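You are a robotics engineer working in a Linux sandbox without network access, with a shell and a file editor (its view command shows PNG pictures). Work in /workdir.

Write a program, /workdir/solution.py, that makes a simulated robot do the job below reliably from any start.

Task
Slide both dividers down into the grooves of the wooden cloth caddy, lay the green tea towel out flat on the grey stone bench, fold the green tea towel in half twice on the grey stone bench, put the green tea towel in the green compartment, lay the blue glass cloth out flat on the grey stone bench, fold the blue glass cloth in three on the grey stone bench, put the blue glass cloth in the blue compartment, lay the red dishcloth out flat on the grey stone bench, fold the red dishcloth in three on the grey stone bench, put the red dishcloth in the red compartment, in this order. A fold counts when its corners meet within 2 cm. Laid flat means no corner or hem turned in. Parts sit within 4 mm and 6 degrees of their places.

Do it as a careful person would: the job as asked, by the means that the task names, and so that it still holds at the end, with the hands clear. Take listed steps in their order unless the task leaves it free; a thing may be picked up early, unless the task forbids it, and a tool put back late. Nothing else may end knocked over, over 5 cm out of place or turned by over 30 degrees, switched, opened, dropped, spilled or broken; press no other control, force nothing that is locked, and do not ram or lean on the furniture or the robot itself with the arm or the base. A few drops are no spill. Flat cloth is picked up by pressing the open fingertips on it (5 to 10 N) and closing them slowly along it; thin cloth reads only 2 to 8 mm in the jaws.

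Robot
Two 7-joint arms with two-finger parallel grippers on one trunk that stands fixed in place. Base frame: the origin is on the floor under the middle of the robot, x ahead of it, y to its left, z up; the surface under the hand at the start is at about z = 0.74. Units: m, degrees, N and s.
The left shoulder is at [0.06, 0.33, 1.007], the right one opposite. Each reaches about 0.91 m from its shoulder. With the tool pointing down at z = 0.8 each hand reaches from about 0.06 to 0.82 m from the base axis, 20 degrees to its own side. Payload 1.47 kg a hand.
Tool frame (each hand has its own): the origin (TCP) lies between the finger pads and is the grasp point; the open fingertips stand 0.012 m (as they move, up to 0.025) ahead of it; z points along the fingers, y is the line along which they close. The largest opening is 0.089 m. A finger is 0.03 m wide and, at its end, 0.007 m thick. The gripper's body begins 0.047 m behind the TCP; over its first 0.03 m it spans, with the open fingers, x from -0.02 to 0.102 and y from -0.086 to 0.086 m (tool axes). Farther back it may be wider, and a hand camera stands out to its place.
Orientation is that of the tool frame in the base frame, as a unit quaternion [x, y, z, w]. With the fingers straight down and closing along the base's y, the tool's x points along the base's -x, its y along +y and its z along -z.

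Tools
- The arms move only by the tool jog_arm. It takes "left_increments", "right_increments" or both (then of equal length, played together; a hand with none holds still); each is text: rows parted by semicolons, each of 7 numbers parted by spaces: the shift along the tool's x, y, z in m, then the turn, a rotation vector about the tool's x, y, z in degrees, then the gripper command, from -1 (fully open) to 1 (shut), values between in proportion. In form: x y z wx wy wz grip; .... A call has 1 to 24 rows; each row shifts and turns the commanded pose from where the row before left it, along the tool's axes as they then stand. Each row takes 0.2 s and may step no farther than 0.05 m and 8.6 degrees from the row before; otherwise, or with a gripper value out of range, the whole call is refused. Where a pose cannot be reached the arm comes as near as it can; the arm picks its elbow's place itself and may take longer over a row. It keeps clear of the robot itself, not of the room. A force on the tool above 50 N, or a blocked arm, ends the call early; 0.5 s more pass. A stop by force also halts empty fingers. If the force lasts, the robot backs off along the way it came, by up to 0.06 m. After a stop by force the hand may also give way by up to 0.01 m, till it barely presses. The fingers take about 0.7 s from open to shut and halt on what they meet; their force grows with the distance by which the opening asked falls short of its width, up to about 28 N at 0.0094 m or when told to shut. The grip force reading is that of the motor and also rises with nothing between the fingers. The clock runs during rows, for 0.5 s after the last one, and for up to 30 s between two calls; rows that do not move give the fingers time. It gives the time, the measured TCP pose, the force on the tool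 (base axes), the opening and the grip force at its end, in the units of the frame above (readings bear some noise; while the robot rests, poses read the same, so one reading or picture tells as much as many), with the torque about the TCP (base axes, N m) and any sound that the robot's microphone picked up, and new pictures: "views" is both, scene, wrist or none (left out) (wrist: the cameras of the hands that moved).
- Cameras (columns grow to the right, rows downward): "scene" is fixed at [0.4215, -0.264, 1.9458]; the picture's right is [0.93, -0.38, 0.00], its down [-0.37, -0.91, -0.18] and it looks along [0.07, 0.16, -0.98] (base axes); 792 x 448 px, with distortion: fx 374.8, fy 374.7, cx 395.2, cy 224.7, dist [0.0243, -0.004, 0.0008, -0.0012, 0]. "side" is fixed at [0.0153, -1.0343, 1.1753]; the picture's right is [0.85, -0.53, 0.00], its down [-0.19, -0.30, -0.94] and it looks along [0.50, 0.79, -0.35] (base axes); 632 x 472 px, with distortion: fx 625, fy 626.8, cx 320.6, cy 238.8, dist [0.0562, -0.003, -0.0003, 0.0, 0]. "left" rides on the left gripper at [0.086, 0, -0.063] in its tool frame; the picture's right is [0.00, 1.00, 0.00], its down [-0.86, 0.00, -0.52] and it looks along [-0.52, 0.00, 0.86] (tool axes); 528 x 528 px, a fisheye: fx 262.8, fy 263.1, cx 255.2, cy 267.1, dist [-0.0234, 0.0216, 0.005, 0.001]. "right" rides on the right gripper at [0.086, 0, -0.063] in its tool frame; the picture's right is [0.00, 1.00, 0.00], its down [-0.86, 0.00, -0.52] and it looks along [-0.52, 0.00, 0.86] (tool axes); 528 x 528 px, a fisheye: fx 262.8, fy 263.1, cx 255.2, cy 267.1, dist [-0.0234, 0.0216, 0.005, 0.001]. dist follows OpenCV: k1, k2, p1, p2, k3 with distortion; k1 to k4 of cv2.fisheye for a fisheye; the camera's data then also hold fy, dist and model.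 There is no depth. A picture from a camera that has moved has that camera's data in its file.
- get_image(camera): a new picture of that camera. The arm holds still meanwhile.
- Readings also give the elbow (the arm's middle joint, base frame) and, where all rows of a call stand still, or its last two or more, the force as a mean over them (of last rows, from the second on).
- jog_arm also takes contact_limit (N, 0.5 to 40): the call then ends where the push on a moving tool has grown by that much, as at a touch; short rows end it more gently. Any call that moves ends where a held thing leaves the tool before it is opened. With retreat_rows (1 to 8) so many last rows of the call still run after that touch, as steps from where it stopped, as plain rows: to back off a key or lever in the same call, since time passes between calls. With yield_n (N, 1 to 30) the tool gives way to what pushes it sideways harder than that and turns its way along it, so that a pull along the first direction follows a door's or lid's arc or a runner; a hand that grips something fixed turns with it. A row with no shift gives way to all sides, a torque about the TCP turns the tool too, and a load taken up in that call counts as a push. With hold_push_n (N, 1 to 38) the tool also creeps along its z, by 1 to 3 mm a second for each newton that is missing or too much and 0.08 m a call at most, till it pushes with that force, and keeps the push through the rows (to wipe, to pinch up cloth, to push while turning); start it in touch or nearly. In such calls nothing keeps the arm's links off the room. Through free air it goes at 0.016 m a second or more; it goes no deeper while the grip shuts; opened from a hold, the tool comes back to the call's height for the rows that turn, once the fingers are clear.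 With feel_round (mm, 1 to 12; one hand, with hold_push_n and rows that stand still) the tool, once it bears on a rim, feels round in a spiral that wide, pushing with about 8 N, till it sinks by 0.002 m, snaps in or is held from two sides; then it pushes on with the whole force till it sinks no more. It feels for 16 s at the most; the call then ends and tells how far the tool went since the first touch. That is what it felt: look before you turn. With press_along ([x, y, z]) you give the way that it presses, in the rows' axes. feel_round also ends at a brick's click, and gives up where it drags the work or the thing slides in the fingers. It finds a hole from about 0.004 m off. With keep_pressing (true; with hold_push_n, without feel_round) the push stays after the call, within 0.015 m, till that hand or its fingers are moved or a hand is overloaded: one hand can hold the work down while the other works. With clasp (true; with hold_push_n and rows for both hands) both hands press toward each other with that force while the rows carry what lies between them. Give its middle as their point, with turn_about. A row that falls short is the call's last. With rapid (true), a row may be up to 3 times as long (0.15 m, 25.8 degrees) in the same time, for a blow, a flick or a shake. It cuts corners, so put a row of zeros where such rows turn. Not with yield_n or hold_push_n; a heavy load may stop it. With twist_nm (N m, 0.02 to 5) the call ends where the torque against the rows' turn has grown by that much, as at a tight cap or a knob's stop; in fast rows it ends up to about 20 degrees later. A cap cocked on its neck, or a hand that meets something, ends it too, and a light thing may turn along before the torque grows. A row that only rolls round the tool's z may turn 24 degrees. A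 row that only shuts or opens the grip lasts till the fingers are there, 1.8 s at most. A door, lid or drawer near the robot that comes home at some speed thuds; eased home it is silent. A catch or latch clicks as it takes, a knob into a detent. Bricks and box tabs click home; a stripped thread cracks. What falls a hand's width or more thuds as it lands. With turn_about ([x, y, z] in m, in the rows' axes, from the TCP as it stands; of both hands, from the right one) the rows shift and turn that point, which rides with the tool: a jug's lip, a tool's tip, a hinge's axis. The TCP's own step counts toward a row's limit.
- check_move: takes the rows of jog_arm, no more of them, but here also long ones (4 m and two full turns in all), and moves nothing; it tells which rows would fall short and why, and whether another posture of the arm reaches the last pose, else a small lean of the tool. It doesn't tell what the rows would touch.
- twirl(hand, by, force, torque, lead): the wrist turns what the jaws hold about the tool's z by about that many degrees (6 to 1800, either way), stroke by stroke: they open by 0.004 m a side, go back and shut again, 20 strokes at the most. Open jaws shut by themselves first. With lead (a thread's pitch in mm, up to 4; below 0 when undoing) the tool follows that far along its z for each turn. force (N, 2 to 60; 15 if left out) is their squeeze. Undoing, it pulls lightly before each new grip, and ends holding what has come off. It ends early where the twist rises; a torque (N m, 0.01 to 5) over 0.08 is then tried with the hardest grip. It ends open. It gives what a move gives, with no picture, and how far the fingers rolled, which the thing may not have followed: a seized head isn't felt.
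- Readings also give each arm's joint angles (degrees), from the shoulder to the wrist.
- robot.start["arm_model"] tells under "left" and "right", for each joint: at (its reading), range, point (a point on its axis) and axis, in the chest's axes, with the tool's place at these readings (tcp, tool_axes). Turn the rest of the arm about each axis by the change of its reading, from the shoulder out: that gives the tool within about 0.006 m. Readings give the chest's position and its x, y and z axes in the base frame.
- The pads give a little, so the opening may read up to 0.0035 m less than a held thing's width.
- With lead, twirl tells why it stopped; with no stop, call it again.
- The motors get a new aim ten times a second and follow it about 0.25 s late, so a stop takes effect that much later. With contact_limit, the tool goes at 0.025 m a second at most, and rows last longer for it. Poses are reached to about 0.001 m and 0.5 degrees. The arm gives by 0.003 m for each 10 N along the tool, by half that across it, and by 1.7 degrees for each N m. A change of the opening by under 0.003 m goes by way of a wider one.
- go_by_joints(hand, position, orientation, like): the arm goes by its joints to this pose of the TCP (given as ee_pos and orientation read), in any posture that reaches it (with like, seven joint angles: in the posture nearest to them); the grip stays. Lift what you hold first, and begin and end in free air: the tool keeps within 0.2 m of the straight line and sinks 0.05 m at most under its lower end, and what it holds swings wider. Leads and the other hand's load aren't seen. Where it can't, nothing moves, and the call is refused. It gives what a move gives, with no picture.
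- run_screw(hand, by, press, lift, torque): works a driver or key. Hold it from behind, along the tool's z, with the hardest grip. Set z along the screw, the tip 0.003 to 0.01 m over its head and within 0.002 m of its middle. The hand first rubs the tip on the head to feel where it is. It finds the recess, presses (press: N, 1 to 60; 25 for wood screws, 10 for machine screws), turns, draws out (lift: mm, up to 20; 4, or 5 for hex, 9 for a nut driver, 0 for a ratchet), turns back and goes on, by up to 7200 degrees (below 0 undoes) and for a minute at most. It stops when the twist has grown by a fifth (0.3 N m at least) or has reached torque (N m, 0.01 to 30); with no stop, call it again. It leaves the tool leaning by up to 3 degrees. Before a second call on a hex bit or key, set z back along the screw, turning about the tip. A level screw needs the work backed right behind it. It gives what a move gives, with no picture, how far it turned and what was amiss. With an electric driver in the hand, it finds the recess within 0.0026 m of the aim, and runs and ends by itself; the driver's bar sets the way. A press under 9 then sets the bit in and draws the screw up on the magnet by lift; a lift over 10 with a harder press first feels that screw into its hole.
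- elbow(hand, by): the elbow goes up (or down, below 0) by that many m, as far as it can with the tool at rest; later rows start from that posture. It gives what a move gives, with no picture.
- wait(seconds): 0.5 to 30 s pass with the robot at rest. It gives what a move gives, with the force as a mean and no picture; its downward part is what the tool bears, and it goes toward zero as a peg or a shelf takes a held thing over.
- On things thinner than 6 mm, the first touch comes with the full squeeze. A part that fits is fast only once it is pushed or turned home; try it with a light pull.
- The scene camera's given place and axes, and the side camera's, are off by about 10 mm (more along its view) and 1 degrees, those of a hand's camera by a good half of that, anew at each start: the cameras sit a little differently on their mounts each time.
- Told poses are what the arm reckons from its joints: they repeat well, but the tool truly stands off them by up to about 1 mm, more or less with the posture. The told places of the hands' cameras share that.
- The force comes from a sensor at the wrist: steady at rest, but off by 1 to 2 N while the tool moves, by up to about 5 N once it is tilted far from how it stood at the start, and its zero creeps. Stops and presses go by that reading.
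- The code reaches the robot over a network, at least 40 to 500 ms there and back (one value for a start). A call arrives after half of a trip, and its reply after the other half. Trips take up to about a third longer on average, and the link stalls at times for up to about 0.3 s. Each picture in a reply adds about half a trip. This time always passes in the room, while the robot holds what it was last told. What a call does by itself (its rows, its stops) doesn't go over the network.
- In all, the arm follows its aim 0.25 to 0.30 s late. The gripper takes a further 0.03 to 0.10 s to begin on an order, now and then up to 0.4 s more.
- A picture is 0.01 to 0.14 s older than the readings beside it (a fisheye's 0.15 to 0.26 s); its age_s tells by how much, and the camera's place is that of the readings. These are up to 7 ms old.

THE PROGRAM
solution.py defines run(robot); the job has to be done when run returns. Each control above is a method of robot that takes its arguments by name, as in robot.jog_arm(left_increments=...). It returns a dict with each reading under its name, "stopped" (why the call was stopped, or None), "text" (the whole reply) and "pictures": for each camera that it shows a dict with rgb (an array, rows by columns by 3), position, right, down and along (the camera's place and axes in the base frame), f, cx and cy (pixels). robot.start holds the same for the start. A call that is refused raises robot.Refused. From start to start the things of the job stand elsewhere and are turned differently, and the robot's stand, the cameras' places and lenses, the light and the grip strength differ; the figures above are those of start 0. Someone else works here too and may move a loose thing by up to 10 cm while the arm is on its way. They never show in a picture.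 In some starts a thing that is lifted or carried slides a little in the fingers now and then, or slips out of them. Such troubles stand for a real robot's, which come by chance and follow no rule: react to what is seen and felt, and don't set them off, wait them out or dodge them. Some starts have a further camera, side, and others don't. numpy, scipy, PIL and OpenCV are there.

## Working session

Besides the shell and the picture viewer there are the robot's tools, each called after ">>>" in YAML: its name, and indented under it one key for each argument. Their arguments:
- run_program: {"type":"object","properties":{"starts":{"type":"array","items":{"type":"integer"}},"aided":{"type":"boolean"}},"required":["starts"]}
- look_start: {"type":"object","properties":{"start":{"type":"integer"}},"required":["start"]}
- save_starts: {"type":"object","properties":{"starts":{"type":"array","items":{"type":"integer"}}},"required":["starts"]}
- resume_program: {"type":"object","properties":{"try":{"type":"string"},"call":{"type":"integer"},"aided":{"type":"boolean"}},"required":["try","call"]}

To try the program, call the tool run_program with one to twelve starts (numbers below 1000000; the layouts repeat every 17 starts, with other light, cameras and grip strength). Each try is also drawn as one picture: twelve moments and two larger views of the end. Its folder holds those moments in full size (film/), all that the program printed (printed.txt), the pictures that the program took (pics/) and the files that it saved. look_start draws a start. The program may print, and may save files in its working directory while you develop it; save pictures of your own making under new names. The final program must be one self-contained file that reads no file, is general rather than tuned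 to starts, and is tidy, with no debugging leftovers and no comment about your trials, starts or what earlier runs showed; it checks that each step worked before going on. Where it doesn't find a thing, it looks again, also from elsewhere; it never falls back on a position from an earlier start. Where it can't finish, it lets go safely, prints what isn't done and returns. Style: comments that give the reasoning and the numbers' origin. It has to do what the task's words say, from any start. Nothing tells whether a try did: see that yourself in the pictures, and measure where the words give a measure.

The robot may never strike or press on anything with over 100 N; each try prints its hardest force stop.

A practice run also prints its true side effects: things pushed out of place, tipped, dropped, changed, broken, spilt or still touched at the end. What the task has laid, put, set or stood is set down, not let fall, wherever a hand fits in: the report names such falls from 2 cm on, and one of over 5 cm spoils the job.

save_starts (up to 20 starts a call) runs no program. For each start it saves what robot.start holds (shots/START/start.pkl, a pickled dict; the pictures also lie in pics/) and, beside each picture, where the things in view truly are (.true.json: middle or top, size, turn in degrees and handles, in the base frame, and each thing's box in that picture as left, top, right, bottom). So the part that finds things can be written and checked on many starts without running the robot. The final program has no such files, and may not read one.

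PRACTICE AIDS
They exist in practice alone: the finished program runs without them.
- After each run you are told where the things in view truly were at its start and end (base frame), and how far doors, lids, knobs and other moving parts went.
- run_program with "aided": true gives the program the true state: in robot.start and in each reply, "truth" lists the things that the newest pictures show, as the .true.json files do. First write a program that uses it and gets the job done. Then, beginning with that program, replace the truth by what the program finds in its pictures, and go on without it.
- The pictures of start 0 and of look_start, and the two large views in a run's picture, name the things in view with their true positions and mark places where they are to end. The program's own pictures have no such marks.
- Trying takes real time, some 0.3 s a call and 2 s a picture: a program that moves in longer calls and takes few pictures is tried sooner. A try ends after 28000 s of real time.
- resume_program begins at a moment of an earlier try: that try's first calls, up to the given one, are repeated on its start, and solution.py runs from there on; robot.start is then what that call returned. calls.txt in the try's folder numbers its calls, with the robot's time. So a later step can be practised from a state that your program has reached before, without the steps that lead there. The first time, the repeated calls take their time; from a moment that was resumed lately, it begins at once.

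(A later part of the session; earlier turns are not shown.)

```bash
cd /workdir/dev; cat src/h_cloth.py
```

```text
# ---------------------------------------------------------------- laying a cloth flat

class Lost(Trouble):
    """The cloth is not in the lane."""


class Cloth:
    def __init__(self, work, colour, parking_y):
        self.work, self.colour = work, colour
        self.long, self.short = CLOTH_SIZE[colour]
        self.diagonal = float(np.hypot(self.long, self.short))
        self.place = None  # where it is in the lane
        self.parking_y = parking_y
        self.held = []  # where the hands last let go of it

    def shows_in_lane(self, view):
        outline = find_cloth(view, self.colour, self.work)
        if outline is None or outline.centre[1] < self.work.lane_right() - 0.03:
            return None
        self.place = (outline.rim.min(axis=0) + outline.rim.max(axis=0)) / 2
        return outline

    def see(self):
        w = self.work
        for height in (0.31, 0.33, 0.36, 0.4):
            outline = self.shows_in_lane(w.look_down(self.place, height))
            if outline and (outline.whole or height == 0.4):
                return outline
            if not outline and not any(self.shows_in_lane(view) for view in w.lane_views()):
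                break
        raise Lost("the cloth was not found")

    def work_place(self, width):
        """Where the middle of something this wide is best put for both hands to work on it."""
        return np.array([max(self.work.front + 0.26, 0.51), self.work.lane_middle(width)])

    def was_held(self, xy):
        return any(norm(xy - spot) < 0.06 for spot in self.held)

    def lay_flat(self):
        """Hanging and trailing opens the heap, but the cloth remembers its creases, and small flaps
        stay turned in. Those on top are swept out; those beneath come on top when it is turned over."""
        best, stalls, turned_over = 0.0, 0, False
        for _ in range(24):
            try:
                outline = self.see()
                spread = Spread(outline)
                DEV.state(self, outline, spread)  #DEV
                if spread.opened:
                    outline, spread = self.sweep_out(outline, spread)
                if spread.flat:
                    return outline
                stalls, best = (0, spread.fill) if spread.fill > best + 0.03 else (stalls + 1, best)
                turned_over = not turned_over and (stalls == 3 or stalls > 0 and spread.opened and spread.missing.max() < 0.065)
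                if stalls > 4 or not self.lay_by_two(outline, turned_over):
                    self.lay_by_one(outline.tips)
                    best = 0.0
            except Lost:
                raise
            except Trouble as trouble:
                DEV.log("TROUBLE", trouble)  #DEV
                self.work.put_down()
                best = min(best, 0.3)
        raise Trouble("it would not lie flat")

    def sweep_out(self, outline, spread):
        """Sweep toward the corners of the hems that are too short, for as long as that helps."""
        def merit():
            return spread.fill - np.maximum(spread.short, 0).sum() - spread.blunt.sum()

        best, in_vain = merit(), []
        for _ in range(10):
            options = []
            for i in range(4):
                for j, direction in (((i + 1) % 4, unit(spread.hems[i])), (i, -unit(spread.hems[i]))):
                    lack = (spread.corners[j] - spread.shown[j]) @ direction
                    need = max(spread.short[i], 1.5 * spread.blunt[j])
                    alike = [norm(xy - spread.shown[j]) < 0.1 for xy, way in in_vain if way @ direction > 0.7]
                    if need > 0.009 and not any(alike):
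                        rank = need * (1 + self.was_held(spread.shown[j])) + 0.5 * lack + 2 * spread.blunt[j]
                        options.append((rank / (1 + 2 * len(alike)), j, 2 * i + 1 - j, direction, min(max(need, lack), 0.09)))
            if spread.flat or not spread.opened or not options or len(in_vain) == 3:
                break
            _, j, other, direction, depth = max(options, key=lambda option: option[0])
            in_vain.append((spread.shown[j], direction))
            if self.sweep(outline, spread.shown[j], spread.shown[other % 4], direction, depth):
                outline = self.see()
                spread = Spread(outline)
                DEV.state(self, outline, spread)  #DEV
            if merit() > best + 0.012:
                best, in_vain = merit(), []
        return outline, spread

    def sweep(self, outline, corner, far_corner, direction, depth):
        """One hand holds the far end of a hem down, while the other grazes along it and off its corner.
        That unrolls a flap and drives out ridges. Across the weave the cloth would only be pulled askew."""
        w = self.work
        inward = across(direction) * np.sign(across(direction) @ (outline.centre - corner))
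        start = outline.nearest(corner - (depth + 0.03) * direction - 0.03 * inward) + 0.018 * inward
        way = ((corner - start) @ direction + depth + 0.006) * direction
        end = np.clip(start + way, [0.29, w.lane_right() + 0.035], [w.back - 0.055, w.left_wall - 0.065])
        shift = end - start - way
        if norm(shift) > 0.012:
            spot = outline.centre + 0.06 * unit(shift)
            w.slide(either_hand(Hold(spot, bearing(shift), 0.08, 90)), spot, spot + shift)
            start, far_corner, self.place = start + shift, far_corner + shift, self.place + shift
        anchor = far_corner + 0.04 * direction + 0.025 * inward
        for spot in (anchor, (2 * anchor + start) / 3 + 0.04 * inward, anchor + 0.1 * inward):
            holds = Hold(start, bearing(direction) + 90, 0.012, 45, way=end - start), Hold(spot, bearing(direction), 0.025, 90)
            plans = [(*plan, hand) for hand in HANDS for plan in [w.pair_plan(dict(zip((hand, OTHER[hand]), holds)))] if plan]
            if plans:
                break
        else:
            DEV.log("SWEEP none", start, end)  #DEV
            return False
        _, poses, hand = min(plans, key=lambda plan: plan[0])
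        w.touch_down(poses, 5, rows=8)
        grazing = w.pose(hand).shifted(UP * DEV.pick("lift", (0.0017, 0.0026)))
        w.go(hand, grazing)
        first = w.force(hand)  #DEV
        stop = w.go(hand, grazing.shifted(at(end - start, 0)), contact_limit=8)
        DEV.log("SWEEP", hand[0], mm(depth), DEV.picks, "pitch", round(poses[hand].lean @ direction), "F", first[2], "anchor", w.force(OTHER[hand]), stop); DEV.picks = {}; DEV.arrow = (start, end)  #DEV
        w.back_off(HANDS)
        return True

    def take_tip(self, hand, tips):
        """Pinch the likeliest corner that this hand reaches; gives the corner's bearing less the hand's yaw."""
        w = self.work
        options = [(0.12 * cost - tip.trust, pose, tip) for tip in tips
                   if tip.xy[0] > w.front + 0.012 and corner_hold(tip).xy[0] > w.front + 0.025
                   for cost, pose in w.pinch_poses(hand, corner_hold(tip, 45))[:1]]
        if not options:
            return None
        _, pose, tip = min(options, key=lambda option: option[0])
        DEV.log("ONE", hand, tip.xy, round(tip.trust, 2))  #DEV
        w.travel({OTHER[hand]: w.aside(OTHER[hand], tip.xy)})
        w.pinch({hand: pose})
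        return tip.outward - pose.yaw

    def lay_by_one(self, tips):
        """Hung from any point and drawn across the lane, a cloth trails one of its own corners."""
        w = self.work
        offset = self.take_tip("left", tips)
        if offset is None:
            raise Trouble("no edge of the cloth is within reach")
        length, y = self.diagonal - 0.045, w.lane_middle(0.2)
        start = np.array([w.front + 0.09, y])
        end = np.array([w.back - 0.08, min(y + 0.7 * length, w.left_wall - 0.13)])
        end = start + unit(end - start) * min(norm(end - start), length + 0.12)
        here = w.pose("left")
        yaw = min(w.yaws("left", (start + end) / 2, bearing(end - start) - offset + 180, 360, -6), key=lambda y: abs(y - here.yaw))
        w.carry({"left": aloft(here.tip[:2] + 0.15 * (start - here.tip[:2]), 0.6 * length, here.yaw + 0.4 * (yaw - here.yaw))},
                {"left": aloft(start, length + 0.04, yaw)})
        w.check_hold(["left"])
        self.place = (start + end) / 2
        w.trail(lambda xy, height: {"left": aloft(xy, height, yaw)}, length, start, end)
        self.held = []
        w.let_go(["left"])

    def lay_by_two(self, outline, turn_over):
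        """Hang the cloth between both hands, draw it taut and lay it down. Tells whether two tips lent themselves to it."""
        w = self.work
        tips = [t for t in outline.tips if t.xy[0] > w.front + 0.008 and corner_hold(t).xy[0] > w.front + 0.022]
        pairs = []
        for left in tips:
            for right in tips:
                line = left.xy - right.xy
                if 0.11 < norm(line) < self.diagonal - 0.05 and abs(wrap(bearing(line) - 90)) < 115:
                    behind = np.mean((outline.inside - right.xy) @ across(unit(line)) < 0)
                    # Best are two open corners with a whole hem between them, and all the cloth on one
                    # side of it. What was held last time cannot have fallen open, so it is left to hang now.
                    hem = max(np.exp(-((norm(line) - side) / 0.025) ** 2) for side in (self.long, self.short))
                    merit = (sum(t.trust + 0.6 * t.clean - 0.2 * self.was_held(t.xy) for t in (left, right))
                             + 0.5 * hem * min(left.clean, right.clean) + 0.5 * norm(line) / self.long
                             - 2 * min(behind, 1 - behind) + 0.1 * behind)
                    pairs.append((merit, {"left": left, "right": right}, 1.0 if behind > 0.5 else -1.0))
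        plans = []
        for merit, pair, body in sorted(pairs, key=lambda p: -p[0])[:8]:
            turn = wrap(90 - bearing(pair["left"].xy - pair["right"].xy))
            # In the air each corner shall point as it will on the bench.
            turns = {h: turn + np.clip(wrap(bearing([-body, SIDE[h]]) - pair[h].outward - turn), -50, 50) for h in HANDS}
            plan = w.pair_plan({h: corner_hold(pair[h]) for h in HANDS}, lambda h, pose: max(
                abs(pose.yaw + turns[h] - w.middle_yaw(h, [0.45, w.lane_middle(self.long) + SIDE[h] * self.long / 2])) - 140, 0) / 12)
            if plan:
                plans.append((merit - 0.05 * plan[0], plan[1], turns, turn, body, pair))
        if not plans or max(p[0] for p in plans) < 0.9:
            return False
        merit, poses, turns, turn, body, pair = max(plans, key=lambda p: p[0])
        DEV.log("TWO", round(merit, 2), [(t.xy, round(t.trust, 2), round(t.clean, 2)) for t in pair.values()], "turn", round(turn), "body", body, "over", turn_over)  #DEV
        self.held = [t.xy for t in pair.values()]
        w.pinch(poses, {h: -SIDE[h] * heading(90 - turn) for h in HANDS})
        held = np.array([w.pose(h).tip[:2] for h in HANDS])
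        span = norm(held[0] - held[1]) - 0.004

        def both(centre, height, part=1.0):
            half = heading(90 - turn * (1 - part)) * span / 2
            return {h: aloft(centre + SIDE[h] * half, height, poses[h].yaw + part * turns[h]) for h in HANDS}

        def run(length):
            near = np.clip(w.back - 0.23 - length, w.front + 0.06, max(w.front + 0.06, 0.34))
            ends = np.array([[min(near + length + 0.16, w.back - 0.07), 0], [near, 0]]) + [0, w.lane_middle(self.long)]
            return ends if (body > 0) != turn_over else ends[::-1]

        # A corner leaves the jaws level, so the cloth hangs 45 mm less than it is long.
        length = self.short - 0.045
        origin, start = held.mean(axis=0), run(length)[0]
        w.carry(*(both(origin + part * (start - origin), (length + 0.045) * min(1, 0.25 + 1.2 * part), part)
                  for part in np.linspace(0.1, 1, 6)))
        w.check_hold(HANDS)
        span = max(self.long + 0.01, span + 0.02)
        w.carry(both(start, length + 0.045), contact_limit=3)
        span = norm(w.pose("left").tip - w.pose("right").tip) - 0.008
        DEV.log("SPAN", round(span + 0.008, 3))  #DEV
        if span < self.long - 0.09 or min(t.trust for t in pair.values()) < 0.5:
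            length = self.long - 0.03
        start, end = run(length)
        w.carry(both(start, length + 0.045))
        self.place = (start + 2 * end) / 3
        w.trail(both, length, start, end)
        self.held = [w.pose(h).tip[:2] for h in HANDS]
        w.let_go(HANDS) if turn_over else w.smooth_off(HANDS, {h: (0, -SIDE[h]) for h in HANDS})
        return True

    def park(self):
        """Clear the lane: put the cloth on the free bench beyond the tray, with one corner trailing."""
        for _ in range(4):
            tips = self.see().tips
            if self.take_tip("right", tips) is not None:
                return self.ferry(*(np.array([self.work.front + x, self.parking_y]) for x in (0.27, 0.12)), 150)
            self.lay_by_one(tips)
        raise Trouble("the right hand does not reach it")

    def fetch(self):
        """Bring the cloth into the lane from where it waits, or from wherever it has fallen."""
        w = self.work
        for spot in ([w.front + 0.2, self.parking_y], w.caddy.centre, *([w.front + 0.25, y] for y in (-0.6, -0.85, -1.05))):
            outline = find_cloth(w.look_right(np.array(spot)), self.colour, w, anywhere=True)
            if outline and norm(outline.centre - spot) > 0.09:
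                outline = find_cloth(w.look_right(outline.centre), self.colour, w, anywhere=True)
            if outline:
                tips = [t for t in outline.tips if w.free_floor(t.xy[None])[0] > 0.045 and w.from_caddy(at(t.xy, 0)[None])[0] > 0]
                if self.take_tip("right", tips) is None:
                    self.take_anywhere(outline.inside)
                break
        else:
            self.take_anywhere(w.caddy.to_base(self.in_compartment()))
        self.ferry(np.array([w.front + 0.38, w.lane_right() + 0.15]), np.array([w.front + 0.1, w.lane_right() + 0.31]), 200)
        self.held = []

    def take_anywhere(self, points):
        """Pinch a cloth that lies on or in something: at one of its points, with a free floor beneath."""
        w = self.work
        if len(points) < 50:
            raise Trouble("the cloth is nowhere on the bench")
        merit = np.minimum(w.free_floor(points), 0.045) - 0.1 * np.linalg.norm(points - points.mean(axis=0), axis=1)
        for spot in points[np.argsort(-merit)[:400:20]]:
            floor = BENCH_Z if w.from_caddy(at(spot, 0)[None])[0] > 0 else CADDY_FLOOR
            for _, pose in w.pinch_poses("right", Hold(spot, w.caddy.yaw + 90, 0.04, 45, floor))[:1]:
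                DEV.log("ONE anywhere", spot)  #DEV
                return w.pinch({"right": pose})
        raise Trouble("the cloth lies out of reach")

    def in_compartment(self):
        """The cloth's white lines over the floor of its own colour, as points in the caddy's axes."""
        w = self.work
        middle, width = COMPARTMENTS[self.colour]
        for _ in range(3):
            before = w.caddy
            view = w.look_right(before.to_base([0, middle]), 0.27)
            w.see_caddy(view.picture)
            if w.caddy.apart(before) < 0.02:
                break
        grid = Grid((-0.14, middle - width / 2 + 0.004), (0.14, middle + width / 2 - 0.004), 0, 0.002)
        rgb = view.sample(at(w.caddy.to_base(grid.xy), CADDY_FLOOR + 0.005))
        weakest = rgb.min(axis=-1)
        return grid.xy[(weakest > 1.6 * np.percentile(weakest, 40) + 8) & (woodiness(rgb) < 0.12)]

    def ferry(self, start, end, yaw):
        """Take the cloth that the right hand has pinched over the caddy, and trail it from start to end."""
        w = self.work
        here, length = w.pose("right"), self.diagonal - 0.045
        # Straight up first, so that it drags no neighbour along.
        lifted = here.tip[:2] + 0.05 * unit(w.shoulder["right"][:2] - here.tip[:2])
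        lifted[0] = max(lifted[0], w.front + 0.12)
        w.carry({"right": aloft(lifted, length + 0.02, (here.yaw + yaw) / 2)})
        w.check_hold(["right"])
        w.carry(*({"right": aloft(xy, length + 0.09, yaw)} for xy in (lifted + 0.1 * (start - lifted), start)))
        self.place = (start + end) / 2
        w.trail(lambda xy, height: {"right": aloft(xy, height, yaw)}, length, start, end)
        w.let_go(["right"])
        w.rise("right", 0.95)
```

```bash
cd /workdir/dev; cat src/i_fold.py src/j_job.py
```

```text
# ---------------------------------------------------------------- folding and stowing

# (part of the way, part of the height) for laying down what hangs. It starts level, to drag the foot out.
LANDING = [(np.sin(a) ** 1.3, np.cos(a) ** 1.3) for a in np.radians(np.linspace(0, 90, 9))]
ONE_HAND_TURN = 8  # turned farther by one hand, a long strip would bend


class Folder(Cloth):
    """Single layers are folded by their creases, since a hem that is carried over in a pinch stays turned back.
    A pinch from above misses lower layers, so folded cloth is taken by one end, over the bench's edge."""

    def push(self, frame, length, width, goal, turn):
        """Slide the cloth, whose length runs along the frame. A long one needs both hands to turn as a whole."""
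        choices = either_hand(Hold(frame.centre, frame.yaw + 90, 0.08, 90 if width > 0.1 else 30))
        if length > 0.3 and abs(turn) > ONE_HAND_TURN:
            choices = [{h: Hold(frame.to_base([way * SIDE[h] * 0.35 * length, 0]), frame.yaw, 0.06, 90) for h in HANDS} for way in (1, -1)]
        self.work.slide(choices, frame.centre, goal, turn)
        self.place = goal
        return self.see()

    def square_up(self, outline, *crease):
        """Slide the cloth till its long side runs across the lane and both hands reach the crease."""
        w = self.work
        for _ in range(3):
            quad, frame = Quad(outline), outline.box()[0]
            turn = wrap(90 - frame.yaw, 90 if self.long == self.short else 180)
            if abs(turn) < 18 and quad.corners[:, 0].min() > w.front + 0.01 and quad.corners[:, 1].min() > w.lane_right() + 0.01:
                poses = self.crease_poses(quad, *crease)
                if poses:
                    DEV.result(self, "before", quad=quad)  #DEV
                    return poses
            outline = self.push(frame, self.long, self.short, self.work_place(self.long), turn)
        raise Trouble("the hands have no room on the crease")

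    def crease_poses(self, quad, part, gap):
        """How both hands pinch the line that lies this part of the way from the near side to the far."""
        near_right, far_right, far_left, near_left = quad.corners
        ends = {"right": near_right + part * (far_right - near_right), "left": near_left + part * (far_left - near_left)}
        along = unit(ends["left"] - ends["right"])
        for inset in (0.018, 0.03):
            plan = self.work.pair_plan({h: Hold(ends[h] - SIDE[h] * inset * along, bearing(along), gap, 0) for h in HANDS})
            if plan:
                DEV.log("CREASE", inset, {h[0]: (round(p.yaw), round(norm(p.lean))) for h, p in plan[1].items()})  #DEV
                return plan[1], across(along)
        return None

    def lay_off(self, hands, forward):
        """Let go so that what stands between the fingers topples forward."""
        w = self.work
        w.move({h: w.pose(h).but(gap=0.02).shifted(UP * 0.006) for h in hands})
        w.set_gap({h: 0.02 for h in hands})
        w.carry(*({h: w.pose(h).shifted(at(0.03 * forward, up)) for h in hands} for up in (0.012, 0.08)), speed=0.12)

    def halve(self, outline):
        """Lift the cloth by its long middle line, and trail it down with the halves hanging together."""
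        w = self.work
        poses, forward = self.square_up(outline, 0.5, 0.04)
        w.pinch(poses)
        now = {h: w.pose(h) for h in HANDS}
        hang = (self.short - max(w.gathered[h] for h in HANDS)) / 2 + 0.005
        end = (now["left"].tip[0] + now["right"].tip[0]) / 2 - 0.46
        start = end - hang - DEV.pick("drag", (0.05, 0.08))

        def both(ahead, height):
            return {h: aloft(p.tip[:2] + ahead * forward, height, p.yaw, p.lean) for h, p in now.items()}

        w.carry(both(0.3 * start, hang + 0.02), both(start, hang + 0.03), speed=0.12)
        w.check_hold(HANDS)
        DEV.hanging(self, forward)  #DEV
        w.carry(*(both(start + (end - start) * ahead, 0.008 + (hang + 0.004) * up) for ahead, up in LANDING), speed=0.1)
        self.place = (now["left"].tip[:2] + now["right"].tip[:2]) / 2 + (end - hang / 2) * forward
        self.lay_off(HANDS, forward)
        return self.check_fold(self.long, self.short / 2)

    def take_end(self, outline, length, width):
        """Push a folded cloth over the bench's edge and grip that end. Gives the middle of its far end."""
        w = self.work
        y = max(w.lane_right() + width / 2 + 0.025, 0.02)
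        for _ in range(3):
            frame = outline.box()[0]
            if abs(frame.yaw) < (ONE_HAND_TURN if length > 0.3 else 15) and abs(frame.centre[1] - y) < 0.05:
                break
            outline = self.push(frame, length, width, np.array([max(w.front + length / 2 + 0.02, 0.44), y + 0.02]), -frame.yaw)
            keep = DEV.picks; DEV.result(self, "slid", outline); DEV.picks = keep  #DEV
        frame, size = outline.box()
        # It stops early, since a white hem does not show in the outline, and an end that has drooped stays so.
        goal = np.array([w.front - OVERHANG + 0.008 + size[0] / 2, y])
        w.slide([{"left": Hold(frame.to_base([0.15 - size[0] / 2, 0]), frame.yaw, min(0.08, width - 0.03), 15)}], frame.centre, goal, -frame.yaw, stay=True)
        DEV.folder = self  #DEV
        w.scoop(y, self.colour)
        w.back_off(["left"])
        w.travel({"left": w.aside("left", [0, -0.1])})
        w.check_hold(["right"])
        return np.array([w.front - OVERHANG + length + 0.004, y])

    def halve_again(self, outline):
        """Carry one end of the strip over onto the other. Up and down at 45 degrees, the part that is
        in the air always hangs plumb, and does not pull at the part that lies."""
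        w = self.work
        far = self.take_end(outline, self.long, self.short / 2)
        start = w.pose("right").tip[:2]
        end = far - [BITE + 0.002, 0]
        top = 0.5 * norm(end - start)
        way = ((0.2, 0.4, 15), (0.42, 0.85, 0), (0.58, 0.85, 0), (0.8, 0.45, -15), (0.95, 0.15, -30), (1, 0.0, -30))
        w.carry(*({"right": aloft(start + part * (end - start), 0.015 + height * top, 270, (lean, 0))} for part, height, lean in way), speed=0.1)
        w.check_hold(["right"])
        DEV.track(self)  #DEV
        DEV.snap("right", "flip")  #DEV
        self.lay_off(["right"], unit(end - start))
        self.place = (start + 3 * far) / 4
        return self.check_fold(self.long / 2, self.short / 2)

    def fold_in_three(self, outline):
        """Lift the line one third in from the far hem and carry it over the near hem: a zigzag of three layers."""
        w = self.work
        gap = DEV.pick("zgap", (0.034, 0.045))
        poses, forward = self.square_up(outline, 2 / 3, gap)
        w.pinch(poses, {h: forward for h in HANDS})
        now = {h: w.pose(h) for h in HANDS}
        way = 2 / 3 * self.long - 0.75 * gap + 0.006
        top = DEV.pick("top", (0.045, 0.057, 0.07))
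        w.carry(*({h: aloft(p.tip[:2] + way * (1 - np.cos(np.pi * k)) / 2 * forward, 0.003 + 0.009 * k + top * np.sin(np.pi * k), p.yaw, p.lean)
                   for h, p in now.items()} for k in np.linspace(0.1, 1, 10)), speed=0.1)
        self.place = self.place + self.long / 3 * forward
        self.lay_off(HANDS, forward)
        return self.check_fold(self.long, self.short / 3)

    def check_fold(self, length, width):
        """Layers that do not meet make the packet larger than one of them."""
        outline = self.see()
        excess = outline.box()[1] - [length, width]
        DEV.result(self, f"fold{length*1000:.0f}x{width*1000:.0f}", outline, extra=("excess", mm(excess), "fill", round(outline.area / length / width, 2)))  #DEV
        if np.abs(excess).max() > 0.03:
            raise Trouble("the fold came out crooked")
        return outline

    def fold(self, outline):
        return self.halve_again(self.halve(outline)) if self.colour == "green" else self.fold_in_three(outline)

    def stow(self, outline):
        """Let the packet hang by one end, and draw it down into its compartment."""
        w = self.work
        length, width = (self.long / 2, self.short / 2) if self.colour == "green" else (self.long, self.short / 3)
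        self.in_compartment()
        self.take_end(outline, length, width)
        hang = length - BITE
        tip = w.pose("right").tip[:2]
        w.carry(*({"right": aloft(tip + [ahead * hang, 0], up * (hang + 0.08), 270, (lean, 0))}
                  for ahead, up, lean in ((0.08, 0.2, 30), (0.3, 0.5, 10), (0.7, 0.75, 0), (0.8, 1, 0))), speed=0.12)
        w.check_hold(["right"])
        DEV.track(self)  #DEV
        goal = w.caddy.to_base([0, COMPARTMENTS[self.colour][0]])
        inward = w.caddy.u * -np.sign(w.caddy.u @ [0.5, 1])
        yaw = 225 + wrap(bearing(inward) + 90 - 225, 180)

        def along(ahead, height, lean=0.0):
            return {"right": aloft(goal + ahead * inward, height, yaw, -lean * inward)}

        # A foot that lands upright is run over and tucked in. One that is drawn in over the rim can only trail.
        wall, end = -CADDY_HALF[0], hang - length / 2 - 0.007
        w.carry(along(wall - 0.03, hang + 0.08), along(wall - 0.03, hang + 0.02), speed=0.15)
        DEV.track(self)  #DEV
        w.carry(along(wall + 0.045, hang - 0.005), along(wall + 0.07, hang - 0.09, 10), along(end - 0.03, 0.04, 28), along(end, 0.028, 33), speed=0.1)
        w.check_hold(["right"])
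        DEV.snap("right", "laid"); DEV.track(self)  #DEV
        w.slip_out(inward)
        lines = self.in_compartment()
        DEV.stowed(self, lines)  #DEV
        # The outermost white line may lie one stripe, 30 mm, in from each edge.
        excess = np.ptp(np.percentile(lines, [1, 99], axis=0), axis=0) - [length, width] if len(lines) > 300 else -np.ones(2)
        if excess.min() < -0.05 or excess.max() > 0.025:
            raise Trouble("it does not lie folded in its compartment")
# ---------------------------------------------------------------- the job

def clear_lane(work, cloth, waiting):
    """See to it that this cloth, and no other, lies in the lane. A neighbour may cling to one that is carried."""
    for _ in range(10):
        views = work.lane_views()
        present = [c for c in (cloth, *waiting) if any(c.shows_in_lane(view) for view in views)]
        if present == [cloth]:
            return
        if present:
            present[-1].park()
        else:
            cloth.fetch()
    raise Trouble("the cloths do not come apart")


def put_away(work, cloth, waiting):
    clear_lane(work, cloth, waiting)
    cloth.stow(cloth.fold(cloth.lay_flat()))


def withdraw(work):
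    """Set down what is held and lift both hands clear."""
    for step in (work.put_down, lambda: work.set_gap({h: 0.04 for h in HANDS}), *(lambda h=h: work.rise(h, 0.9) for h in HANDS)):
        try:
            step()
        except (Trouble, work.robot.Refused):
            pass


def attempt(work, step):
    """Do a step over until its own checks pass. Gives the last trouble if they never do."""
    for _ in range(10):
        try:
            return step()
        except (Trouble, work.robot.Refused) as trouble:
            DEV.log("TROUBLE", trouble)  #DEV
            last = trouble
            withdraw(work)
    return last


def run(robot):
    work = Hands(robot)
    DEV.work = work  #DEV
    cloths = [Folder(work, colour, parking) for colour, parking in (("green", -0.8), ("blue", -0.8), ("red", -1.0))]
    steps = {"finding the caddy": work.survey, "setting the dividers": lambda: Dividers(work).set_both()}
    for i, cloth in enumerate(cloths):
        steps[f"folding and stowing the {cloth.colour} cloth"] = lambda i=i: put_away(work, cloths[i], cloths[i + 1:])
    for i, step in enumerate(steps.values()):
        DEV.log("STATE step", list(steps)[i], f"t{time.time() - DEV.t0:.0f}")  #DEV
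        trouble = attempt(work, step)
        if trouble:
            print(f"Not done: {', '.join(list(steps)[i:])} ({trouble}).")
            break
    else:
        print("Done.")
    withdraw(work)
```

```bash
cd /workdir/dev; cat src/d_outline.py; cat devlog.py; cat res.py
```

```text
# ---------------------------------------------------------------- seeing cloth

CLOTH_SIZE = {"green": (0.384, 0.27), "blue": (0.239, 0.239), "red": (0.238, 0.238)}  # without white hems


class Tip:
    """A convex corner of a silhouette. outward is the bearing of its bisector, out of the cloth, and
    trust the chance that it is one of the cloth's own corners and not the end of a crease.
    clean is near 1 where it also lies open: square, and with the weave along both edges."""

    def __init__(self, xy, outward, trust=1.0, clean=1.0):
        self.xy, self.outward, self.trust, self.clean = np.array(xy, float), outward, trust, clean


class Outline:
    """A cloth's silhouette on the bench."""

    def __init__(self, view, colour, rough, shown):
        self.view, self.colour = view, colour
        self.grid = grid = Grid(rough.min(axis=0) - 0.03, rough.max(axis=0) + 0.03, BENCH_Z + 0.003, 0.001)
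        self.rgb = view.sample(grid.points)
        self.dye = tint(cv2.GaussianBlur(self.rgb, (0, 0), 1.0), colour) * shown(grid)
        dyed = (self.dye > 0.4 * np.median(self.dye[self.dye > 0.14])).astype(np.uint8)
        # Closing bridges the white lines of the pattern.
        closed = cv2.morphologyEx(cv2.medianBlur(dyed, 3), cv2.MORPH_CLOSE, grid.disc(0.009))
        border = max(cv2.findContours(closed, cv2.RETR_EXTERNAL, cv2.CHAIN_APPROX_NONE)[0], key=cv2.contourArea)
        self.mask = cv2.drawContours(np.zeros_like(closed), [border], 0, 1, -1)
        self.area = float(self.mask.sum()) * grid.cell ** 2
        self.inside = grid.xy[::4, ::4][self.mask[::4, ::4] > 0]
        self.centre = self.inside.mean(axis=0)
        self.whole = bool(view.sees(grid.points)[cv2.dilate(self.mask, grid.disc(0.008)) > 0].all())
        rim = ndimage.gaussian_filter1d(grid.low + border[:, 0, ::-1] * grid.cell, 1.5, axis=0, mode="wrap")
        if cv2.contourArea(rim.astype(np.float32), oriented=True) < 0:
            rim = rim[::-1]
        way = np.r_[0, np.cumsum(np.linalg.norm(np.diff(rim, axis=0), axis=1))]
        self.rim = np.column_stack([np.interp(np.arange(0, way[-1], 0.001), way, c) for c in rim.T])  # anticlockwise, 1 mm apart
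        self.slope = (np.gradient(self.dye, axis=0) + 1j * np.gradient(self.dye, axis=1)) * cv2.erode(self.mask, grid.disc(0.003))
        self.tips = self.find_tips()

    def nearest(self, xy):
        return self.rim[np.linalg.norm(self.rim - xy, axis=1).argmin()]

    def box(self):
        """The frame, along its length and pointing away from the robot, and the size of the least box around it."""
        middle, size, yaw = cv2.minAreaRect((self.rim * 1000).astype(np.float32))
        return Frame(*np.array(middle) / 1000, wrap(yaw + 90 * (size[1] > size[0]), 180)), np.sort(size)[::-1] / 1000

    def along_weave(self, xy, direction):
        """Near 1 where the pattern at xy runs along or square to direction, as it does at a hem."""
        slope = self.slope[np.linalg.norm(self.grid.xy - xy, axis=-1) < 0.022] / complex(*direction)
        strength = np.abs(slope) ** 2
        return float((strength * np.cos(4 * np.angle(slope))).sum() / (strength.sum() + 0.03))

    def find_tips(self):
        rim = self.rim
        before, after = rim - np.roll(rim, 20, axis=0), np.roll(rim, -20, axis=0) - rim
        bend = np.degrees(np.arctan2(before[:, 0] * after[:, 1] - before[:, 1] * after[:, 0], (before * after).sum(axis=1)))
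        tips = []
        for i in np.flatnonzero((bend == ndimage.maximum_filter1d(bend, 31, mode="wrap")) & (bend > 35)):
            edges = [fit_line(rim[(i + sign * np.arange(4, 28)) % len(rim)]) for sign in (-1, 1)]
            apex = crossing(*edges)
            if norm(apex - rim[i]) > 0.008:
                apex = rim[i]
            (_, a), (_, b) = edges
            angle = np.degrees(np.arccos(np.clip(a @ b, -1, 1)))
            # A crease through a hem makes an angle above 90 degrees, with one edge askew to the weave,
            # and it lies nearer to the middle than the corner that it hides.
            weave = [self.along_weave(p + 0.008 * d, d) for p, d in edges]
            odds = (90 - angle) / 20 + 1.6 * sum(weave) + 3.5 * (norm(apex - self.centre) / np.sqrt(self.area) - 0.9)
            clean = np.exp(-((angle - 90) / 20) ** 2) * np.clip(min(weave) / 0.7, 0, 1)
            tips.append(Tip(apex, bearing(-a - b), 1 / (1 + np.exp(-odds)), clean))
        return tips


class Quad:
    """The four straight sides that fit an outline best. Its corners go anticlockwise from the near right one."""

    def __init__(self, outline):
        rim = outline.rim
        corners = cv2.boxPoints(cv2.minAreaRect((rim * 1000).astype(np.float32))) / 1000
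        corners = np.array(sorted(corners, key=lambda c: bearing(c - outline.centre)), float)
        for _ in range(2):
            ends = [np.linalg.norm(rim - c, axis=1).argmin() for c in corners]
            runs = [np.roll(rim, -a, axis=0)[:max((b - a) % len(rim), 10)] for a, b in zip(ends, np.roll(ends, -1))]
            runs = [run[len(run) // 10:-len(run) // 10] for run in runs]
            lines = [fit_line(run) for run in runs]
            corners = np.array([crossing(lines[i - 1], lines[i]) for i in range(4)])
        self.corners = corners
        self.sides = np.roll(corners, -1, axis=0) - corners
        self.lengths = np.linalg.norm(self.sides, axis=1)


class Spread:
    """What an outline lacks of the whole cloth lying out."""

    def __init__(self, outline):
        rim = outline.rim
        self.corners = self.full_corners(outline)
        self.fill = outline.area / np.prod(CLOTH_SIZE[outline.colour])
        ends = [np.linalg.norm(rim - c, axis=1).argmin() for c in self.corners]
        self.shown = rim[ends]
        self.missing = np.linalg.norm(self.corners - self.shown, axis=1)
        self.hems = np.roll(self.corners, -1, axis=0) - self.corners
        # A limp cloth lies a little askew, so each corner is judged by its own two hems.
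        points = np.array([crossing(*(fit_line(rim[(end + sign * np.arange(16, 56)) % len(rim)]) for sign in (-1, 1))) for end in ends])
        self.blunt = np.array([norm(p - outline.nearest(p)) for p in points])
        self.short = np.linalg.norm(self.hems, axis=1) - np.linalg.norm(np.roll(points, -1, axis=0) - points, axis=1)
        self.opened = self.fill > 0.72 and self.missing.max() < 0.1
        # The narrowest flap that stays turned in is 15 mm wide, and as a dog's ear 10 mm deep.
        self.flat = self.fill > 0.93 and self.blunt.max() < 0.0065 and self.short.max() < 0.012

    @staticmethod
    def full_corners(outline):
        """The rectangle of the cloth's size that covers the outline and runs along as much of the rim as it can."""
        half, best = np.array(CLOTH_SIZE[outline.colour]) / 2, (-np.inf, None)
        for yaw in np.arange(0, 180, 0.5):
            frame = Frame(0, 0, yaw)
            rim = frame.to_own(outline.rim[::3])
            low, high = np.percentile(rim, [4, 96], axis=0)
            for flush in ((0, 0), (0, 1), (1, 0), (1, 1)):
                middle = np.where(flush, high - half, low + half)
                beyond = (np.abs(rim - middle) - half).max(axis=1)
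                score = np.exp(-(beyond / 0.004) ** 2).sum() - np.maximum(beyond - 0.004, 0).sum() / 0.005
                if score > best[0]:
                    best = (score, frame.to_base(middle + half * CORNERS))
        return best[1]


def find_cloth(view, colour, work, anywhere=False):
    """The outline of a cloth on the bench (anywhere: on the caddy too), or None where too little of it shows."""
    def shown(grid):
        middle, width = COMPARTMENTS[colour]
        uv = work.caddy.to_own(grid.xy)
        clear = (np.abs(uv - [0, middle]) > [CADDY_HALF[0], width / 2 + 0.01] if anywhere else np.abs(uv) > CADDY_HALF).any(axis=-1)
        if work.tray and colour == "red":
            clear &= (np.abs(work.tray.to_own(grid.xy)) > TRAY_HALF + 0.015).any(axis=-1)
        return view.sees(grid.points) & clear & (grid.xy[..., 0] > work.front)

    grid = Grid((work.front, -1.25), (work.back + 0.03, work.left_wall + 0.03), BENCH_Z, 0.004)
    near = np.linalg.norm(grid.xy - view.position[:2], axis=-1) < 1.3 * (view.position[2] - BENCH_Z)
    dyed = ((tint(view.sample(grid.points), colour) > 0.16) & shown(grid) & near).astype(np.uint8)
    blobs = cv2.morphologyEx(cv2.medianBlur(dyed, 3), cv2.MORPH_CLOSE, grid.disc(0.016))
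    count, labels, stats, _ = cv2.connectedComponentsWithStats(blobs)
    if count < 2 or stats[1:, cv2.CC_STAT_AREA].max() * grid.cell ** 2 < 0.003:
        return None
    return Outline(view, colour, grid.xy[labels == 1 + stats[1:, cv2.CC_STAT_AREA].argmax()], shown)

# ======== development logger (never in the final build)
import time, pickle, traceback
np.set_printoptions(precision=4, suppress=True, linewidth=200)
def mm(a): return np.round(np.array(a)*1000).astype(int).tolist()
class Dev:
    work = None
    def __init__(s): s.f = None
    def open(s, robot):
        s.r = robot; s.start = robot.start; s.Refused = robot.Refused; s.n = 0; s.f = open("log.txt", "w"); s.t0 = time.time()
        s.truth = {}; s.last = robot.start; s.focus = None
        if "arm_model" not in s.start:
            s.start = dict(robot.wait(seconds=0.5)); s.last = s.start
            s.start["arm_model"] = {"left": {"point": [[.06, .33, 0]], "axis": [[0, 0, -1]]}, "right": {"point": [[.06, -.33, 0]], "axis": [[0, 0, 1]]}}
        s.keep(s.start)
    def log(s, *a):
        if s.f: print(*a, file=s.f, flush=True)
        else: print(*a)
    def img(s, name, rgb):
        if s.f: cv2.imwrite(f"d{s.n:04d}_{name}.jpg", np.ascontiguousarray(np.clip(rgb, 0, 255).astype(np.uint8)[..., ::-1]))
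    def keep(s, out):
        seen = {}
        for t in out.get("truth") or []: seen.setdefault(t["name"], []).append(t)
        s.truth.update(seen); s.seen = seen
        for cam, p in (out.get("pictures") or {}).items():
            s.pics[cam] = p
            q = dict(p); q["rgb"] = cv2.imencode(".jpg", p["rgb"][..., ::-1], [cv2.IMWRITE_JPEG_QUALITY, 97, cv2.IMWRITE_JPEG_SAMPLING_FACTOR, cv2.IMWRITE_JPEG_SAMPLING_FACTOR_444])[1]
            pickle.dump({"pic": q, "read": {k: v for k, v in s.last.items() if k not in ("pictures", "text", "truth")}, "truth": seen, "mount": s.work and s.work.mount}, open(f"p{s.n:04d}_{cam}.pkl", "wb"))
    def cloth(s, colour):
        return [t for k, v in s.truth.items() for t in v if k.startswith(colour) and "own_corners" in t][0]
    pics = {}; picks = {}; rng = np.random.default_rng(); limit = 5200
    def pick(s, name, options):
        s.picks[name] = v = options[s.rng.integers(len(options))]; return v
    def corners(s, c): return np.array(s.cloth(c.colour)["own_corners"]) if s.truth else np.zeros((4, 3))
    def draw(s, o, name="", marks=(), text=""):
        im = np.ascontiguousarray(np.clip(o.rgb * 1.25, 0, 255).astype(np.uint8)); P = lambda p: tuple(int(np.clip(v, -999, 999)) for v in ((np.array(p)[:2] - o.grid.low) / o.grid.cell)[::-1])
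        if s.arrow: cv2.arrowedLine(im, P(s.arrow[0]), P(s.arrow[1]), (255, 160, 0), 1); s.arrow = None
        for c in marks: cv2.circle(im, P(c), 2, (255, 255, 0), -1)
        for c in s.corners(o): cv2.circle(im, P(c), 3, (0, 255, 255), 1)
        cv2.putText(im, text, (2, im.shape[0] - 4), 0, 0.6, (0, 0, 0), 2); s.img(o.colour[0] + name, im)
    arrow = None
    def state(s, c, o, p):
        T = s.cloth(c.colour) if s.truth else {"lies_open": None}
        s.log("STATE", s.n, c.colour, f"t{time.time()-s.t0:.0f} fill {p.fill:.2f} true", T["lies_open"], *(("short", mm(p.short), "blunt", mm(p.blunt), "FLAT" * bool(p.flat)) if p.opened else ()))
        s.draw(o, "", p.corners, f"{p.fill:.2f}" + (f" s{p.short.max()*1000:.0f} b{p.blunt.max()*1000:.0f}" if p.opened else ""))
        if time.time() - s.t0 > s.limit + 500 * p.flat: raise TimeoutError
    def miss(s, c, name):
        C = s.corners(c); d = lambda a, b: round(1000 * norm(C[a] - C[b]))
        if c.colour == "green": return [d(0, 1), d(3, 2), d(0, 3), d(1, 2), d(0, 2), d(1, 3)]
        if d(0, 1) + d(2, 3) > d(0, 3) + d(1, 2): C = C[[0, 3, 2, 1]]
        a = unit((C[2] + C[3] - C[0] - C[1])[:2]); b = across(a) * np.sign(across(a) @ (C[1] - C[0])[:2] + 1e-9)
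        return mm([(C[1] - C[0])[:2] @ b, (C[2] - C[3])[:2] @ b, (C[1] - C[0])[:2] @ a, (C[2] - C[3])[:2] @ a])
    def result(s, c, name, o=None, quad=None, extra=()):
        q = quad or Quad(o); C = s.corners(c)
        s.log("RESULT", s.n, name, s.miss(c, name), "z", mm(C[:, 2] - .741), "len", mm(q.lengths), *extra, s.picks or "", "C", mm(C[:, :2] - q.corners.mean(axis=0))); s.picks = {}
        if o: s.draw(o, "_" + name, q.corners)
    def hanging(s, c, d):
        if not s.truth: return
        w = c.work; s.get_image(camera="scene"); C = s.corners(c) - (w.pose("right").tip + w.pose("left").tip) / 2
        s.log("HANG", mm(np.column_stack([C[:, :2] @ d, C[:, :2] @ across(d), C[:, 2]])), [w.pose(h).lean.round().tolist() for h in HANDS])
    fumbles = []
    def fumble(s, w, goal):
        if s.fumbles and s.fumbles.pop(0):
            part = s.rng.uniform(0.15, 0.95); s.log("BOARD dropped at", round(part, 2)); w.go("right", w.pose("right").toward(goal, part), speed=0.15)
            w.go("right", w.pose("right").toward(goal, 0.1).but(gap=0.03), goal.but(gap=0.03).shifted(UP * 0.02), speed=0.15); raise Trouble("test drop")
    snaps = True
    def snap(s, hand, name):
        if s.snaps: s.img(name, s.work.picture(hand)["rgb"] * 1.25)
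    def track(s, c):
        if not s.truth or not s.snaps: return
        s.get_image(camera="scene"); p = c.work.pose("right"); s.log("TRACK", mm(p.tip - [0, 0, .74]), p.lean.round(), round(p.yaw), mm(s.corners(c) - [0, 0, .74]))
    def pinched(s, w, hands, layers, attempt):
        s.log("LAYERS", layers, "try", attempt, mm(max(w.gathered[h] for h in hands)), s.picks.get("hump"), {h[0]: (round(w.gap(h) * 1000, 1), round(norm(w.pose(h).lean))) for h in hands})
    def stowed(s, c, white):
        w = c.work; v0 = COMPARTMENTS[c.colour][0]; v = View(balanced(s.pics["right"]), w.mount["right"])
        s.log("WHITE", len(white), len(white) and mm(np.percentile(white - [0, v0], [1, 99], axis=0)))
        g = Grid([-0.17, v0 - 0.1], [0.17, v0 + 0.1], 0.75, 0.001); im = np.ascontiguousarray(np.clip(1.25 * v.sample(at(w.caddy.to_base(g.xy), 0.752)), 0, 255).astype(np.uint8)); C = s.corners(c)
        for p in w.caddy.to_own(C): cv2.circle(im, tuple(int(np.clip(x, -999, 999)) for x in ((p - g.low) / g.cell)[::-1]), 3, (0, 255, 255), 1)
        s.img(c.colour[0] + "_stowed", im.transpose(1, 0, 2)); s.log("RESULT", s.n, "stowed", s.miss(c, ""), "z", mm(C[:, 2] - .746), s.picks, "C", mm(w.caddy.to_own(C) - [0, v0]), s.truth and s.cloth(c.colour)["top_z"]); s.picks = {}
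    def __getattr__(s, name):
        f = getattr(s.r, name)
        def call(**kw):
            t = time.time(); out = f(**kw); s.n += 1
            if "left_ee_pos" in out: s.last = out
            s.keep(out); L = s.last
            k = {a: (b.count(";") + 1 if a.endswith("increments") else b) for a, b in kw.items()}
            s.log(f"#{s.n} {name} {k} real {time.time()-t:.0f}/{time.time()-s.t0:.0f} sim {L['time_s']}" + (f" STOP {out['stopped']}" if out.get("stopped") else ""))
            for h in HANDS:
                if name != "check_move" and (h + "_increments" in kw or kw.get("hand") == h):
                    s.log("     ", h[0], L[h+"_ee_pos"], "F", L[h+"_contact_force"], "T", L[h+"_wrist_torque"], "gap", L[h+"_finger_gap"], L[h+"_finger_force"], "elb", np.round(L[h+"_elbow"], 2), np.round(L[h+"_joint angles"]).astype(int))
            for line in out["text"].split("\n"):
                if not line.startswith(("left_", "right_", "time_s", "chest", "taken", "stopped", "stops so")) and "joints allow" not in line: s.log("      !", line)
            if out.get("pictures") and s.focus:
                for k, v in s.seen.items():
                    if k.startswith(s.focus) and "own_corners" in v[0]: s.log("      TRUE", v[0]["own_corners"], "open", v[0]["lies_open"], "top", v[0]["top_z"], {a: b for a, b in v[0].items() if a not in ("name", "own_corners", "lies_open", "top_z", "corners")})
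            return out
        return call
DEV = Dev()
def run(robot):
    DEV.open(robot)
    try: main(DEV)
    except TimeoutError: pass
    except Exception:
        DEV.log(traceback.format_exc()); print(traceback.format_exc()[-200:])
import sys,glob,re
for d in sorted(glob.glob(f'../runs/{sys.argv[1]}_start*'),key=lambda d:int(d.split('start')[1])):
    if sys.argv[2:] and d.split('start')[1] not in sys.argv[2:]: continue
    out=[d.split('start')[1]]; n=dict(ONE=0,TWO=0,SWEEP=0); t=0
    for l in open(d+'/log.txt'):
        k=l.split(' ')[0]
        if k in n: n[k]+=1
        m=re.search(r'real \d+/(\d+)',l); t=m[1] if m else t
        if l.startswith('STATE step f') and 'cloth' in l: out.append('\n  '+l.split()[-3][0].upper()+t)
        elif 'FLAT' in l: out.append('(%d/%d/%d)'%tuple(n.values())); n=dict.fromkeys(n,0)
        elif k=='RESULT' and l.split()[2] not in('before','slid'):
            out.append({'s':'S'}.get(l.split()[2][0],'f')+re.search(r'\[.*?\]',l)[0].replace(' ','') if not 'fold384' in l else 'h'+str(sorted(eval(re.search(r'\[.*?\]',l)[0]))[:2]).replace(' ',''))
            if len(eval(out[-1][1:]))==6: out[-1]=out[-1][0]+str(max(eval(out[-1][1:])))
        elif k=='TROUBLE': out.append('!'+l[8:].strip()[-14:].replace(' ','_'))
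    s=' '.join(out)+' end'+t; print(re.sub(r'( !\S+)\1+',r'\1+',s))
```

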